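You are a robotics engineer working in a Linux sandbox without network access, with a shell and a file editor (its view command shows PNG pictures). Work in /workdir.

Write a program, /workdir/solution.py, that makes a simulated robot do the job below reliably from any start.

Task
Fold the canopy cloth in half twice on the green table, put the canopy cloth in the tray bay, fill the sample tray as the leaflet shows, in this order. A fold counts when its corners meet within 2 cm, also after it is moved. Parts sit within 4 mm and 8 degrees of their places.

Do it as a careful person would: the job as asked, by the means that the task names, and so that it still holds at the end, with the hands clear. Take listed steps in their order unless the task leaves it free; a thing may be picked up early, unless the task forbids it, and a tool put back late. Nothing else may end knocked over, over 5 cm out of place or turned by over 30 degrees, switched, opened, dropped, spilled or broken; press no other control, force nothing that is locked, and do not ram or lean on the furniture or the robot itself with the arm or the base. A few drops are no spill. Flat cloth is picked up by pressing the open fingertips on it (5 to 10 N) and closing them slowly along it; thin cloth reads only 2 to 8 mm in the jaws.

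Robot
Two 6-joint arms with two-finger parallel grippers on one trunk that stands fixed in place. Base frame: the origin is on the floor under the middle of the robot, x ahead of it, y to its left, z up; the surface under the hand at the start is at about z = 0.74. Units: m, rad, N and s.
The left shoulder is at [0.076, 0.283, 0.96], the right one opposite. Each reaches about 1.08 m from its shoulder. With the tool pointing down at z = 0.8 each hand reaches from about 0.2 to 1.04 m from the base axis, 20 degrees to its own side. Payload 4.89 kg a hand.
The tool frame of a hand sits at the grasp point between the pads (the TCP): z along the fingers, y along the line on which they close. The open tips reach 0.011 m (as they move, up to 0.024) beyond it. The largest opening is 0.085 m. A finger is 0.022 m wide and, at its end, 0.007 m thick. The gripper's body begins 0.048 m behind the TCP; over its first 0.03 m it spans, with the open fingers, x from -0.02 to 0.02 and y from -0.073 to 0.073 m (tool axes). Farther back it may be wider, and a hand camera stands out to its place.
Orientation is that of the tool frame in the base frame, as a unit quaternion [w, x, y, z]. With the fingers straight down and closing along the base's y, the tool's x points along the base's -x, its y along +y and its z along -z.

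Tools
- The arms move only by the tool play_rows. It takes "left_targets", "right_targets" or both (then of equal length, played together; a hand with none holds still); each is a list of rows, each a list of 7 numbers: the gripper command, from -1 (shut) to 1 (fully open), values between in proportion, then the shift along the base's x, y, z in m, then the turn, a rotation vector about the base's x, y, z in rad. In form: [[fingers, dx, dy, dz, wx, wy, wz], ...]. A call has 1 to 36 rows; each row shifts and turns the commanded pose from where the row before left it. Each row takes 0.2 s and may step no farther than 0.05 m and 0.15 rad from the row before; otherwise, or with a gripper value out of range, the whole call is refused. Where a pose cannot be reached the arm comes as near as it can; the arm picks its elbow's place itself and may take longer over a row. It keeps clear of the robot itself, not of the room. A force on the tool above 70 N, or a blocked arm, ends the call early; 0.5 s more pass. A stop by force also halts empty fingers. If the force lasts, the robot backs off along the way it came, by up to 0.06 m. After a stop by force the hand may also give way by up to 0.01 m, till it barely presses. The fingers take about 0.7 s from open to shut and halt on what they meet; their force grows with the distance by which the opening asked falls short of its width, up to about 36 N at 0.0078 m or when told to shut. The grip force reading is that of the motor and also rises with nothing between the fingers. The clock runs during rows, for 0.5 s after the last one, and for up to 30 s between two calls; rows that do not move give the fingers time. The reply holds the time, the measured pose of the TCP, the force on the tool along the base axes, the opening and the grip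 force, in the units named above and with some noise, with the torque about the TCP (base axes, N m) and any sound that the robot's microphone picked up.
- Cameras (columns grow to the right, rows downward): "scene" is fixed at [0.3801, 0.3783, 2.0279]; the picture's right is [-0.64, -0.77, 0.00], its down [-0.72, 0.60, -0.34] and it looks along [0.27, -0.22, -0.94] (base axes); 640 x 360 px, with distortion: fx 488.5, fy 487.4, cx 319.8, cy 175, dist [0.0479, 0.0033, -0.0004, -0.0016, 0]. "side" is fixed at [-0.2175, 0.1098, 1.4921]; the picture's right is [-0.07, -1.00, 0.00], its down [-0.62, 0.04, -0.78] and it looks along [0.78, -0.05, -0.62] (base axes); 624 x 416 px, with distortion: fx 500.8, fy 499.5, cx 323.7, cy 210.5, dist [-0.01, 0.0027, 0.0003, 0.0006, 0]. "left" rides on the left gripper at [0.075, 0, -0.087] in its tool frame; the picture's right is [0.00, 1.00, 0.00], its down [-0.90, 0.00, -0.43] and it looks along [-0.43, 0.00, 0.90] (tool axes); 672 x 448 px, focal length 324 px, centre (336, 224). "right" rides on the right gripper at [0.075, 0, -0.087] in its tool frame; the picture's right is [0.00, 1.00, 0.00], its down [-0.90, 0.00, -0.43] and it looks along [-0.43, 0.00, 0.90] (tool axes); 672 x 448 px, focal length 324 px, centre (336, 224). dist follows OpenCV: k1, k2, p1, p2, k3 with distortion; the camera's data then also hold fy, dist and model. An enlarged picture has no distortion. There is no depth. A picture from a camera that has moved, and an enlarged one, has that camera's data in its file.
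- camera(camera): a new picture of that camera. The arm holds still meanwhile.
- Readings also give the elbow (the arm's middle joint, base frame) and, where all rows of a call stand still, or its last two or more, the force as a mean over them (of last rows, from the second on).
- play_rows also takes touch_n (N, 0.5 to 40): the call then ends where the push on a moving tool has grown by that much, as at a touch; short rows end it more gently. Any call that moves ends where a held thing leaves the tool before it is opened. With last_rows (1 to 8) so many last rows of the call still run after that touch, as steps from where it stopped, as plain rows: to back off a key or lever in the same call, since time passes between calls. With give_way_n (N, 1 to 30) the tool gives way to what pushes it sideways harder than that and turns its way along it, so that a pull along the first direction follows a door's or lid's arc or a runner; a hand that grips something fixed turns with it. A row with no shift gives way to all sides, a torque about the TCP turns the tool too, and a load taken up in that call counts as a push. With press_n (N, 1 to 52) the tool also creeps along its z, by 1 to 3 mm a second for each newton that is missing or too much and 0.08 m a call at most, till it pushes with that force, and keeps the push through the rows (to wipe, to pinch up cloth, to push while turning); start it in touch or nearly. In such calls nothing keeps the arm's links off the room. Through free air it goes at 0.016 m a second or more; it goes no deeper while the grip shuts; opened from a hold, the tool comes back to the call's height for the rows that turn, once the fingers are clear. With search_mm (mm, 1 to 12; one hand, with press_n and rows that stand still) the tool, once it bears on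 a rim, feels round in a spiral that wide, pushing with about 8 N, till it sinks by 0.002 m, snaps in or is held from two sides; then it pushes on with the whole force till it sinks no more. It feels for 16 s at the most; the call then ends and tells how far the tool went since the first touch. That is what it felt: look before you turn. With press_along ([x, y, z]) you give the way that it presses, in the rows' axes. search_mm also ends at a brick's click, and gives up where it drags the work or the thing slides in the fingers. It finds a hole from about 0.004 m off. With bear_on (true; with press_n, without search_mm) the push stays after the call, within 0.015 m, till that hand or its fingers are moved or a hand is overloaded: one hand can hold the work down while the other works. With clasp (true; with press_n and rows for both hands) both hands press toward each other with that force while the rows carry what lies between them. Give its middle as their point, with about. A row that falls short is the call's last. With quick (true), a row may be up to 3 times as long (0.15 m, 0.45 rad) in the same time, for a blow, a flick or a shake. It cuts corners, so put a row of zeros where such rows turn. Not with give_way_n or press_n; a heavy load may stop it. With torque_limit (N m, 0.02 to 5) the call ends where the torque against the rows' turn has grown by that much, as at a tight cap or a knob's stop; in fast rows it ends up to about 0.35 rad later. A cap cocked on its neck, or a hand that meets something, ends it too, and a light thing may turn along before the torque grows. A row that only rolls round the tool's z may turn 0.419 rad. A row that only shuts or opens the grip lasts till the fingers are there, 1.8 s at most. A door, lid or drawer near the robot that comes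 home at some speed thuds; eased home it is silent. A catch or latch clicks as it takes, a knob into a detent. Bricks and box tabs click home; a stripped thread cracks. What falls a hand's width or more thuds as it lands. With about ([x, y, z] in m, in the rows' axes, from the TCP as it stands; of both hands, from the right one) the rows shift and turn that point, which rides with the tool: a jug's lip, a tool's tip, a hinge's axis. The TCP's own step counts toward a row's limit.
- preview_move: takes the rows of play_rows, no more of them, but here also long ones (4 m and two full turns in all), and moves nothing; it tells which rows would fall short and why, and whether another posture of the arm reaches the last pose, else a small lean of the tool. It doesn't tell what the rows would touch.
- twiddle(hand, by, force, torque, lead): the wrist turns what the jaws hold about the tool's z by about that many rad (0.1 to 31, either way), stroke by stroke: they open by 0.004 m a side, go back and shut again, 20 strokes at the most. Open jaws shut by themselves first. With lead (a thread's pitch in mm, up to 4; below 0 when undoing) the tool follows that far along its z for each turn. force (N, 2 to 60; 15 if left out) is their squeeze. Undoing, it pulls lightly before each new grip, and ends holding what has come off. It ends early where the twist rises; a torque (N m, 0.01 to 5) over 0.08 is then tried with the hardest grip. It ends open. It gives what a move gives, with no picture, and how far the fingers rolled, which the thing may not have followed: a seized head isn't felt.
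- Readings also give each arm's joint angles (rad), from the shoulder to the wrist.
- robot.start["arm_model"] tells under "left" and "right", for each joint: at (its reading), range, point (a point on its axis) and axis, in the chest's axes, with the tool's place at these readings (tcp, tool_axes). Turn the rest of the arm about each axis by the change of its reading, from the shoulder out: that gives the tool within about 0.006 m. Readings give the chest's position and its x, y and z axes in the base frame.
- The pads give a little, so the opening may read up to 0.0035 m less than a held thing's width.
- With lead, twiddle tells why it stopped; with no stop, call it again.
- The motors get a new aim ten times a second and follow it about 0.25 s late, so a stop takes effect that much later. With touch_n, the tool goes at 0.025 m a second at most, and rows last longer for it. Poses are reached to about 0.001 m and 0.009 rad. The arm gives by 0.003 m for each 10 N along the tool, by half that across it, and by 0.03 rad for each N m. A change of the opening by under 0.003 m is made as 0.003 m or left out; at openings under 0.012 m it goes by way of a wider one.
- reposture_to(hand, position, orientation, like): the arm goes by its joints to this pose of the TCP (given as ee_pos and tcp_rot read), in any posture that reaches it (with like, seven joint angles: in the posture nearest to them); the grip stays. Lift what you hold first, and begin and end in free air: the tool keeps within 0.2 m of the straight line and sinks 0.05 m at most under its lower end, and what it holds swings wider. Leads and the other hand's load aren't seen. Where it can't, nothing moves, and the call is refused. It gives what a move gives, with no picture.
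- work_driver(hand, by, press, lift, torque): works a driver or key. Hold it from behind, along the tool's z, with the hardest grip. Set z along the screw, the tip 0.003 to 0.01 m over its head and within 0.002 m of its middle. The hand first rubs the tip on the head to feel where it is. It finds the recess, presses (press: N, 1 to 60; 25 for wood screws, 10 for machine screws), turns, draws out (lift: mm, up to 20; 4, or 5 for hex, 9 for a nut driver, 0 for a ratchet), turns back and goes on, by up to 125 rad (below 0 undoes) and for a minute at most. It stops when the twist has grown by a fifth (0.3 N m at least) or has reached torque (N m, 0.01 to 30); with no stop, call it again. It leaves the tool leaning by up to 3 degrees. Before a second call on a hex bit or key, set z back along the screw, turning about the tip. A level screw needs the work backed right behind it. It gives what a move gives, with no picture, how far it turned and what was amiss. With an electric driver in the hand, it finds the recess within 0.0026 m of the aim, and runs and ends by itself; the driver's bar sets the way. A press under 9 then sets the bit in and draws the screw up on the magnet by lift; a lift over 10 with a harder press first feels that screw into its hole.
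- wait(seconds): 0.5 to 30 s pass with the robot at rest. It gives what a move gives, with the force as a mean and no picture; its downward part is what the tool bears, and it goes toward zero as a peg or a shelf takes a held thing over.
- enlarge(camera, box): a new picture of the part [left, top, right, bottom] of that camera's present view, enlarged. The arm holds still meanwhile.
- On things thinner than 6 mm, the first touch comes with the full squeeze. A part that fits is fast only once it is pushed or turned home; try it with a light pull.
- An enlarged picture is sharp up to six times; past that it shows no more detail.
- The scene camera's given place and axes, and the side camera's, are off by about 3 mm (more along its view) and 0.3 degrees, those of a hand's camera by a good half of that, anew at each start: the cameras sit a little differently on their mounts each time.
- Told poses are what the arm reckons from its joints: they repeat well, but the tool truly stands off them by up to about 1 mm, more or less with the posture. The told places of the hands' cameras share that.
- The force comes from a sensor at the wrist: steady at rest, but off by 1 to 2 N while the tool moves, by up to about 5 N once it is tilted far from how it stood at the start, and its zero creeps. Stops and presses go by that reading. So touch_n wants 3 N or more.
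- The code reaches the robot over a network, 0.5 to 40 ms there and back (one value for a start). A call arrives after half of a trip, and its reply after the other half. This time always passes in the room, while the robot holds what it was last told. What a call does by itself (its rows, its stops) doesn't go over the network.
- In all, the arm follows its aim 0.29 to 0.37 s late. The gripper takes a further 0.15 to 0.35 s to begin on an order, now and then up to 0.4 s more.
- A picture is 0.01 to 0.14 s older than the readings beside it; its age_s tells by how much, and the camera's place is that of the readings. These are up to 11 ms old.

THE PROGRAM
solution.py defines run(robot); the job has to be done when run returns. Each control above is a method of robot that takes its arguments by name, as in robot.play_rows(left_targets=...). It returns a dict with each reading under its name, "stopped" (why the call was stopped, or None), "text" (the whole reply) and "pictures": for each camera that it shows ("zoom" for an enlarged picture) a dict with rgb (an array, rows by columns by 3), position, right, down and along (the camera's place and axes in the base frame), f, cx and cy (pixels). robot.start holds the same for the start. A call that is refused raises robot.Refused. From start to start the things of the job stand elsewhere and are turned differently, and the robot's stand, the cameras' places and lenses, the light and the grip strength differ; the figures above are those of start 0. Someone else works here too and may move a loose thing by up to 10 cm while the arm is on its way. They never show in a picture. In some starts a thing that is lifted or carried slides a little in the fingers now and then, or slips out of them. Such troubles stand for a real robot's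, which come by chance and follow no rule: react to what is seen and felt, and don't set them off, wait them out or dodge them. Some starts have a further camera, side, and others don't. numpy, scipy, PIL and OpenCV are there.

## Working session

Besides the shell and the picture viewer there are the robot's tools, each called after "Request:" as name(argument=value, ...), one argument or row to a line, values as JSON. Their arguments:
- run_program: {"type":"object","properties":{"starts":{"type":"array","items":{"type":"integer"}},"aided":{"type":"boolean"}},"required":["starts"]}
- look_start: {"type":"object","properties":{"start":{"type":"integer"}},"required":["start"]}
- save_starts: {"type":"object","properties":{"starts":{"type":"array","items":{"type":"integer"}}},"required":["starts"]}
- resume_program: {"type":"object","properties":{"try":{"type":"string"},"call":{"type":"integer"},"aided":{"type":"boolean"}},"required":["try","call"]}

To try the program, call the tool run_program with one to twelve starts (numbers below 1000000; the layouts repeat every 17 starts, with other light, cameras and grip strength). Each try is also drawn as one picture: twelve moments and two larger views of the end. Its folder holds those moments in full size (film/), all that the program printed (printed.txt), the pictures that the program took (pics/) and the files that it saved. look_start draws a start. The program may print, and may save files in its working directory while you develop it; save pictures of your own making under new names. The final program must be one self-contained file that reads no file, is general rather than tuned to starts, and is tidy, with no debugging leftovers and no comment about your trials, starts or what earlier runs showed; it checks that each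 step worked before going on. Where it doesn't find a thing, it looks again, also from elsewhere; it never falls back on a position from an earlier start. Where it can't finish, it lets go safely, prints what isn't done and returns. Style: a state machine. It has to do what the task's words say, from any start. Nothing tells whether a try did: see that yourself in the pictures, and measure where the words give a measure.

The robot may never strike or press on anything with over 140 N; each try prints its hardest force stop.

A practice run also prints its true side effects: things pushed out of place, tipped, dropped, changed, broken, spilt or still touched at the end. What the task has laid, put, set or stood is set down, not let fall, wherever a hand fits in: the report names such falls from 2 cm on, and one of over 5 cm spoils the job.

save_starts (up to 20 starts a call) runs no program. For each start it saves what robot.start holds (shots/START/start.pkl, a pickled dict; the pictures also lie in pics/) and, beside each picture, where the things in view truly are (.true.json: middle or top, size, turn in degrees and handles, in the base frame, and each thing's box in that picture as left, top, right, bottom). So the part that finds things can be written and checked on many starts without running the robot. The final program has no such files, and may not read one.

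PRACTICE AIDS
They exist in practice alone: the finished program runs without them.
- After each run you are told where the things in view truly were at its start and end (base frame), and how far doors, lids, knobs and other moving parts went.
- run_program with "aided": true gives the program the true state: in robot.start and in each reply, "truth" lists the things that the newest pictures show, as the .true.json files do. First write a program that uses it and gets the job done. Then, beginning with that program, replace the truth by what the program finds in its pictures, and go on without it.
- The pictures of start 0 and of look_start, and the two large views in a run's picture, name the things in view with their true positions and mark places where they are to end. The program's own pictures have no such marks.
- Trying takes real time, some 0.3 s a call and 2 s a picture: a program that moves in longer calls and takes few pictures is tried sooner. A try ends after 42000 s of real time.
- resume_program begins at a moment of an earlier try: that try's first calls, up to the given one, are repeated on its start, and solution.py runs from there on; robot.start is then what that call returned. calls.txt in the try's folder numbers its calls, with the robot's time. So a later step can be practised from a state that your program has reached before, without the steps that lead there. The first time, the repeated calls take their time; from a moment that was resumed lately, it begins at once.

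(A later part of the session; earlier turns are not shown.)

```bash
cd /workdir; ls runs | tail -15; wc -l src/*
```

```text
055_start927
055_start928
055_start929
056_start930
056_start931
056_start932
056_start933
056_start934
056_start935
056_start936
056_start937
056_start938
056_start939
056_start940
056_start941
   491 src/a_base.py
   261 src/b_scene.py
   214 src/c_sheet.py
   769 src/d_cloth.py
   148 src/dbg.py
   310 src/e_parts.py
   375 src/f_fill.py
   459 src/g_job.py
    37 src/x_carry.py
     2 src/x_cloth.py
    17 src/x_drop.py
    47 src/x_exp.py
    39 src/x_exp38.py
    31 src/x_exp44.py
    14 src/x_exp45.py
    26 src/x_exp48.py
    22 src/x_exp53.py
     4 src/x_exp54.py
    10 src/x_look.py
     9 src/x_parts.py
    73 src/x_pinch.py
     2 src/x_res.py
    21 src/x_spread.py
  3381 total
```

```bash
cd /workdir; cat src/g_job.py
```

```text
# ---------------------------------------------------------------- the job

class Job:
    """The state machine: each state does one step, checks it and returns the next state."""

    OVERVIEW = (121, 0, 551, 287)

    def __init__(self, robot):
        self.rig = Rig(robot)
        self.tray = Tray()
        self.spreader = Spreader(self.rig, self.tray)
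        self.smoother = Smoother(self.rig, self.tray)
        self.folder = Folder(self.rig, self.tray)
        self.scooper = Scooper(self.rig, self.tray)
        self.filler = Filler(self.rig, self.tray)
        self.part, self.move = self.filler.parts[0], None
        self.sheet = self.way = self.at_edge = None
        self.turn = 0.0
        self.cloth_place = np.array([-0.06, -0.13])
        self.remedies = ((self.smoother.ease_out, 0.0065), (self.smoother.stretch_out, 0.0085),
                         (self.smoother.brush_out, 0.0095), (self.smoother.pat_out, 0.0065))
        self.due, self.treated, self.skews = [], collections.Counter(), []
        self.free_corners = []
        self.folded = self.in_bay = False
        self.tray_seen = True
        self.tries = collections.Counter()
        self.resume = self.reason = None

    def run(self):
        state = self.find_work_place
        while state:
            try:
                state = state()
            except Exception as error:
                self.reason = f"the step {state.__name__} failed ({error})"
                state = self.recover if self.resume and not self.spent("recover", 6) else None
        self.report()

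    def spent(self, step, most):
        """Counts a try at this step; True once there have been too many."""
        self.tries[step] += 1
        return self.tries[step] > most

    def give_up(self, reason):
        self.reason = reason
        return self.finish

    # -- the work place

    def find_work_place(self):
        rig = self.rig
        views = [View(rig.robot.start["pictures"]["scene"], rig.frame)]
        frame = find_table(views)
        if frame is None:
            rig.move({hand: [rig.pose(hand).moved(0.15 * UP)] for hand in HANDS})
            frame = find_table([rig.view(camera) for camera in rig.robot.start["pictures"]])
        if frame is None:
            self.reason = "the green table was not found"
            return None
        rig.frame = frame
        rig.blocks["table"] = Block((0, 0), TABLE, 0.0)
        rig.blocks["parts"] = Block((0.475, 0.0), (0.26, 0.66), 0.08)
        rig.move({hand: [rig.pose(hand).moved(max(0.32 - rig.pose(hand).p[2], 0) * UP)] for hand in HANDS})
        return self.find_front

    def fit_frame(self, target, distance):
        """Looks at the table there and sets the frame by those of its edges that show; False if none does."""
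        rig = self.rig
        rig.make_way("left", rig.facing("left", at(target, 0), distance, np.pi / 2), JAW_MAX)
        error = table_error(rig.view("left"))
        if error:
            rig.frame = Frame(rig.frame.to_base(error.origin), rig.frame.yaw + error.yaw)
        return bool(error)

    def find_front(self):
        self.resume = self.find_front
        if any(self.fit_frame((x, FRONT + 0.065), 0.35) for x in (0.0, -0.15, 0.15)):
            return self.find_tray
        return self.give_up("the table's front edge was not found")

    def find_tray(self):
        rig, self.resume = self.rig, self.find_tray
        for target in ((0.1, -0.08), (0.25, -0.12), (-0.1, -0.1)):
            self.fit_frame(target, 0.62)
            view = rig.view("left")
            leaflet = Leaflet.search(view)
            if leaflet and self.tray.search(view):
                rig.blocks["leaflet"] = leaflet
                return self.calibrate
        return self.give_up("the sample tray and its leaflet were not found")

    def calibrate(self):
        """Finds how each hand's camera sits on its mount, from pictures of the sockets from several sides."""
        rig = self.rig
        for hand in HANDS:
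            target, views = self.tray.place([0.0, -0.085], PLATE), []
            for turn, distance in ((-1.2, 0.42), (-1.2, 0.24), (0.0, 0.24), (1.2, 0.24)):
                rig.make_way(hand, rig.facing(hand, target, distance, rig.bearing(hand, target) + turn), JAW_MAX)
                views.append(rig.view(hand))
            error = self.tray.calibrate(views)
            if error is None:
                return self.give_up("the sockets did not show clearly") if self.spent("calibrate", 2) else self.find_tray
            rig.mounts[hand] += error
        rig.blocks["tray"] = self.tray.block()
        return self.inspect_flat

    def track_tray(self, view):
        """Brings the tray's place up to date; False if the view does not show it."""
        found = self.tray.follow(view, (0.008, 0.004, 0.002)) or self.tray.search(view)
        self.rig.blocks["tray"] = self.tray.block()
        return found

    def see_tray(self, hand):
        """Looks at the tray, from farther off if need be; False if it is not found."""
        rig = self.rig
        for distance in (0.35, 0.6):
            rig.make_way(hand, rig.facing(hand, self.tray.place([0.0, -0.06]), distance), JAW_MAX)
            if self.track_tray(rig.view(hand)):
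                return True
        return False

    # -- the cloth

    def see_cloth(self, distance=0.6, hand="left"):
        """Looks at the cloth from over it, from elsewhere if need be; False if it is not found."""
        rig = self.rig
        places = [self.cloth_place, (-0.05, -0.15), (0.2, -0.1), (-0.3, -0.1)]
        for _ in range(6):
            if not places:
                break
            place = places.pop(0)
            rig.make_way(hand, rig.facing(hand, at(place, 0), distance, np.pi / 2), JAW_MAX)
            view = rig.view(hand, self.OVERVIEW)
            if distance >= 0.6 and view.shows(self.tray.place([0.0, -0.085])):
                self.track_tray(view)
            self.sheet = Sheet(view, place, 0.28, self.tray)
            if self.sheet.found:
                self.cloth_place = self.sheet.middle
                if self.sheet.whole or norm(self.sheet.middle - place) < 0.01 and distance >= 0.6:
                    return True
                places.insert(0, self.sheet.middle)
            distance = 0.6
        return self.sheet.found

    def inspect_flat(self):
        self.resume, self.folded = self.inspect_flat, False
        if not self.see_cloth():
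            return self.give_up("the cloth was not found")
        sheet = self.sheet
        if not sheet.open or self.spreader.slid:
            return self.spread
        flaws = sheet.flaws()
        if flaws.max() > 0.04 and not self.spreader.stalled:
            return self.spread
        if not self.folder.in_place(sheet):
            return self.centre
        self.due = [(step, k) for step, (_, least) in enumerate(self.remedies)
                    for k, flaw in enumerate(flaws) if step >= self.treated[k] and flaw > least]
        if self.due:
            return self.smooth
        if flaws.max() > 0.0095 + 0.001 * self.tries["turn over"]:
            return self.turn_over
        if not sheet.measures(SIDE, SIDE, 0.02):
            return self.spread
        return self.square_up if abs(self.skew()) > 0.005 and len(self.skews) < 3 else self.choose_fold

    def skew(self):
        """The skew that the cloth will have once it is lifted, when part of what was pulled out of it springs back."""
        return self.sheet.skew() + np.clip(0.35 * sum(self.skews[:1]), -0.008, 0.008)

    def laid_anew(self):
        self.treated, self.skews = collections.Counter(), []

    def spread(self):
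        place = None if self.spent("spread", 240) else self.spreader.advance(self.sheet)
        if place is None:
            return self.give_up("the cloth could not be spread out")
        self.laid_anew()
        self.cloth_place = place
        return self.inspect_flat

    def centre(self):
        self.treated["slides"] += 1
        if self.treated["slides"] > 5 or not self.folder.centre(self.sheet):
            return self.spread
        self.cloth_place = self.rig.tip("left")[:2]
        return self.inspect_flat

    def smooth(self):
        step, corner = self.due[0]
        self.remedies[step][0](self.sheet, corner)
        self.treated[corner] = step + 1
        return self.inspect_flat

    def square_up(self):
        self.skews.append(self.skew())
        self.smoother.square_up(self.sheet, self.skews[-1])
        return self.inspect_flat

    def turn_over(self):
        """Brings what is tucked under to the top: the longer part is folded under, and its corners are spread next."""
        if not self.folder.grips(self.sheet, Folder.UNEVEN):
            return self.centre
        if self.spent("turn over", 20):
            return self.give_up("the cloth could not be laid flat")
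        if not self.folder.fold(self.sheet, Folder.NEAR_UNDER, Folder.UNEVEN) or not self.see_cloth():
            return self.inspect_flat
        self.spreader.unfold(self.sheet)
        return self.spread

    def choose_fold(self):
        """The corner that ends on top of the packet has nothing to hold it down, so it must lie flat by itself."""
        for corner, *plan in ((3, Folder.FAR_UNDER, [0, 1], np.pi / 2), (1, Folder.NEAR_UNDER, [2, 3], -np.pi / 2)):
            if self.folder.corner_height(self.sheet, corner) < 0.0045 + 0.001 * self.tries["turn over"]:
                self.way, self.free_corners, self.turn = plan
                return self.fold_once
        return self.turn_over

    def fold_once(self):
        if self.spent("fold", 30):
            return self.give_up("the cloth could not be folded")
        self.laid_anew()
        if not self.folder.fold(self.sheet, self.way):
            return self.inspect_flat
        self.spreader.forget()
        self.cloth_place = np.array([self.folder.right_edge() - 0.14, -0.235])
        return self.inspect_strip

    def inspect_strip(self):
        if not self.see_cloth(0.45) or not self.sheet.measures(SIDE, SIDE / 2, 0.018):
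            return self.inspect_flat
        if not self.corners_meet(0.01):
            return self.undo_fold
        self.scooper.choose_place(self.scooper.fold_place(), self.sheet.sides()[[0, 2]].mean())
        self.at_edge = self.fold_again
        return self.bring_to_edge

    def corners_meet(self, slack):
        return max(self.sheet.bluntness(k) for k in self.free_corners) < slack + 0.001 * max(self.tries["undo"] - 2, 0)

    def undo_fold(self):
        self.tries["undo"] += 1
        self.spreader.peel_next(self.sheet.corners()[self.free_corners])
        self.folded = False
        return self.spread

    def bring_to_edge(self):
        if self.spent("edge", 60) or not self.scooper.swing(self.sheet, self.turn):
            return self.give_up("the cloth could not be brought to the table's edge")
        self.cloth_place = self.scooper.goal()
        return self.inspect_edge

    def measure_edge(self):
        self.scooper.choose_place(self.scooper.x, self.scooper.depth)
        return self.inspect_edge

    def inspect_edge(self):
        if not self.see_cloth(0.2 + 1.07 * self.scooper.depth):
            return self.inspect_flat
        if norm(self.sheet.middle - self.scooper.goal()) < 0.04:
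            self.turn = 0.0
        return self.at_edge if self.scooper.in_place(self.sheet) else self.bring_to_edge

    def fold_again(self):
        if self.spent("fold", 30):
            return self.give_up("the cloth could not be folded a second time")
        if not self.scooper.fold(self.sheet):
            return self.measure_edge
        self.cloth_place = np.array([self.scooper.x, -0.26])
        return self.inspect_packet

    def inspect_packet(self):
        if not self.see_cloth(0.35):
            return self.inspect_flat
        if self.sheet.measures(SIDE / 2, SIDE, 0.025):
            return self.inspect_edge
        return self.pat_packet if self.sheet.measures(SIDE / 2, SIDE / 2, 0.025) else self.inspect_flat

    def pat_packet(self):
        self.smoother.pat_packet(self.sheet)
        self.free_corners = [2]
        if not self.see_cloth(0.35):
            return self.inspect_flat
        self.folded = self.sheet.measures(SIDE / 2, SIDE / 2, 0.015) and self.corners_meet(0.007)
        if not self.folded:
            return self.undo_fold
        self.scooper.choose_place(min(self.scooper.right_edge() - 0.08, 0.0), self.sheet.sides()[[1, 3]].mean())
        self.turn, self.at_edge = np.pi, self.stow
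        return self.bring_to_edge

    def stow(self):
        if self.spent("stow", 10):
            return self.give_up("the cloth could not be put in the bay")
        if not self.see_tray(self.scooper.carrier()):
            return self.give_up("the sample tray was not found again")
        if not self.scooper.stow(self.sheet):
            return self.measure_edge
        self.cloth_place, self.free_corners = self.tray.place(BAY)[:2], [0]
        return self.inspect_bay

    def inspect_bay(self):
        hand = self.scooper.carrier()
        self.see_tray(hand)
        if not self.see_cloth(0.35, hand) or not self.sheet.measures(SIDE / 2, SIDE / 2, 0.03):
            return self.inspect_flat
        if self.sheet.bluntness(0) > 0.005 and not self.treated["pats"]:
            return self.pat_in_bay
        corners = self.tray.frame.from_base([at(xy, 0) for xy in self.sheet.corners()])
        self.folded = self.sheet.measures(SIDE / 2, SIDE / 2, 0.017) and self.corners_meet(0.009)
        self.in_bay = self.folded and inside(corners, BAY_SIZE + 0.02, BAY).all()
        return self.survey if self.in_bay else self.undo_fold

    def pat_in_bay(self):
        self.treated["pats"] += 1
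        self.smoother.pat_in_bay(self.scooper.carrier(), self.sheet)
        return self.inspect_bay

    # -- the parts

    def survey(self):
        """Finds the loose parts; after the first time it looks over the tray and the rest of the table too."""
        rig, filler, again = self.rig, self.filler, self.spent("survey", 1)
        self.resume = self.lose_track
        rig.make_way("right", rig.pose("right"))
        views = filler.survey([(0.45, 0.14), (0.45, -0.08), (0.45, -0.29)])
        if again:
            views += filler.survey([(0.2, -0.25), (0.2, -0.05), (-0.03, -0.17)])
            any(filler.see_tray(view, afresh=True) for view in views[3:])
        find_parts(filler.parts, views, self.tray, [rig.blocks["leaflet"]])
        filler.note_places()
        return self.next_part

    def next_part(self):
        part = self.part = next((part for part in self.filler.parts if not part.seated), None)
        if part is None:
            return self.finish
        if self.spent(part.name, 10):
            return self.give_up(f"the {part.name} and the parts after it are not in the tray")
        if part.foot is None:
            return self.survey
        return self.examine_part if part.doubtful else self.sight_part

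    def lose_track(self):
        self.part.doubtful = True
        return self.survey

    def sight_part(self):
        filler, part = self.filler, self.part
        self.move = filler.planner.move(part)
        for _ in range(2):
            seen_from = self.move
            if seen_from is None or not filler.sight(part, seen_from.start):
                return self.lose_track
            if filler.crowded(part) and not self.spent(f"crowded {part.name}", 1):
                return self.survey
            self.move = filler.planner.move(part)
            if self.move and abs(wrap(self.move.start.yaw - seen_from.start.yaw)) < 0.3:
                break
        return self.pick_part

    def examine_part(self):
        filler, part, spot = self.filler, self.part, self.part.middle()
        if not filler.examine(part):
            part.not_at.append(spot)
            return self.lose_track
        part.doubtful = False
        if filler.is_home(part):
            return self.count_part
        self.move = filler.planner.move(part)
        return self.pick_part

    def pick_part(self):
        if self.move is None:
            return self.lose_track
        if self.filler.pick(self.part, self.move.start):
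            return self.carry_part
        return self.release_part

    def carry_part(self):
        if self.filler.carry(self.part, self.move):
            return self.seat_part if self.move.seats else self.set_part_down
        if self.filler.holds(self.move.end) and not self.spent(f"stopped {self.part.name}", 2):
            return self.carry_part
        return self.release_part

    def release_part(self):
        self.filler.release(self.move.start)
        return self.lose_track

    def set_part_down(self):
        self.part.doubtful = not self.part.upright()
        self.filler.lower(self.move)
        self.filler.let_go(self.move.end)
        self.part.take_pose(self.move.goal)
        return self.next_part if self.tray_seen else self.survey

    def seat_part(self):
        filler, part, move, before = self.filler, self.part, self.move, self.tray.frame
        part.foot = move.goal.foot + self.rig.pose("right").p - move.end.on(move.goal).p
        self.tray_seen = filler.see_tray(self.rig.view("right")) or self.spent(f"tray for {part.name}", 1)
        end = move.end._replace(yaw=move.end.yaw + wrap(self.tray.frame.yaw - before.yaw))
        self.move = move._replace(end=end, goal=filler.planner.home(part))
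        if self.tray_seen and filler.insert(self.move):
            filler.let_go(end)
            return self.check_seat
        aside = filler.holds(end) and filler.planner.aside(part, self.move)
        self.move = aside or self.move
        return self.carry_part if aside else self.release_part

    def check_seat(self):
        filler, part = self.filler, self.part
        part.take_pose(self.move.goal)
        shown = filler.sight(part, self.move.end)
        filler.see_tray(filler.wide)
        if shown and filler.is_home(part):
            return self.count_part
        part.doubtful = True
        return self.next_part

    def count_part(self):
        self.part.seated = True
        self.tray.open.discard(self.part.socket)
        self.filler.note_places()
        return self.next_part

    # -- the end

    def free_hands(self):
        """Sets down what a hand may still hold, and draws both hands up."""
        rig = self.rig
        for hand in HANDS:
            if rig.width(hand) > rig.jaws[hand] + (0.004 if rig.jaws[hand] else 0.0006):
                rig.go(hand, rig.pose(hand).moved(-(rig.tip(hand)[2] + 0.005) * UP), touch_n=4)
                rig.set_jaws({hand: max(rig.width(hand) + 0.009, 0.025)})
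            if rig.tip(hand)[2] < 0.1:
                rig.go(hand, rig.pose(hand).moved(0.1 * UP), speed=0.08)

    def recover(self):
        """After a refused call or another fault, the job goes on from a new look."""
        self.free_hands()
        self.spreader.forget()
        return self.resume if self.tries["recover"] < 5 else self.finish

    def finish(self):
        self.resume = self.finish
        self.free_hands()
        self.rig.move({hand: [self.rig.rest(hand)] for hand in HANDS})

    def report(self):
        steps = [("fold the cloth in half twice", self.folded), ("put the cloth in the tray bay", self.in_bay)]
        steps += [(f"set the {part.name} in its socket", part.seated) for part in self.filler.parts]
        undone = [step for step, done in steps if not done]
        print(f"Stopped, as {self.reason}. Not done: {'; '.join(undone)}." if undone else "All steps are done.")


def run(robot):
    Job(robot).run()
```

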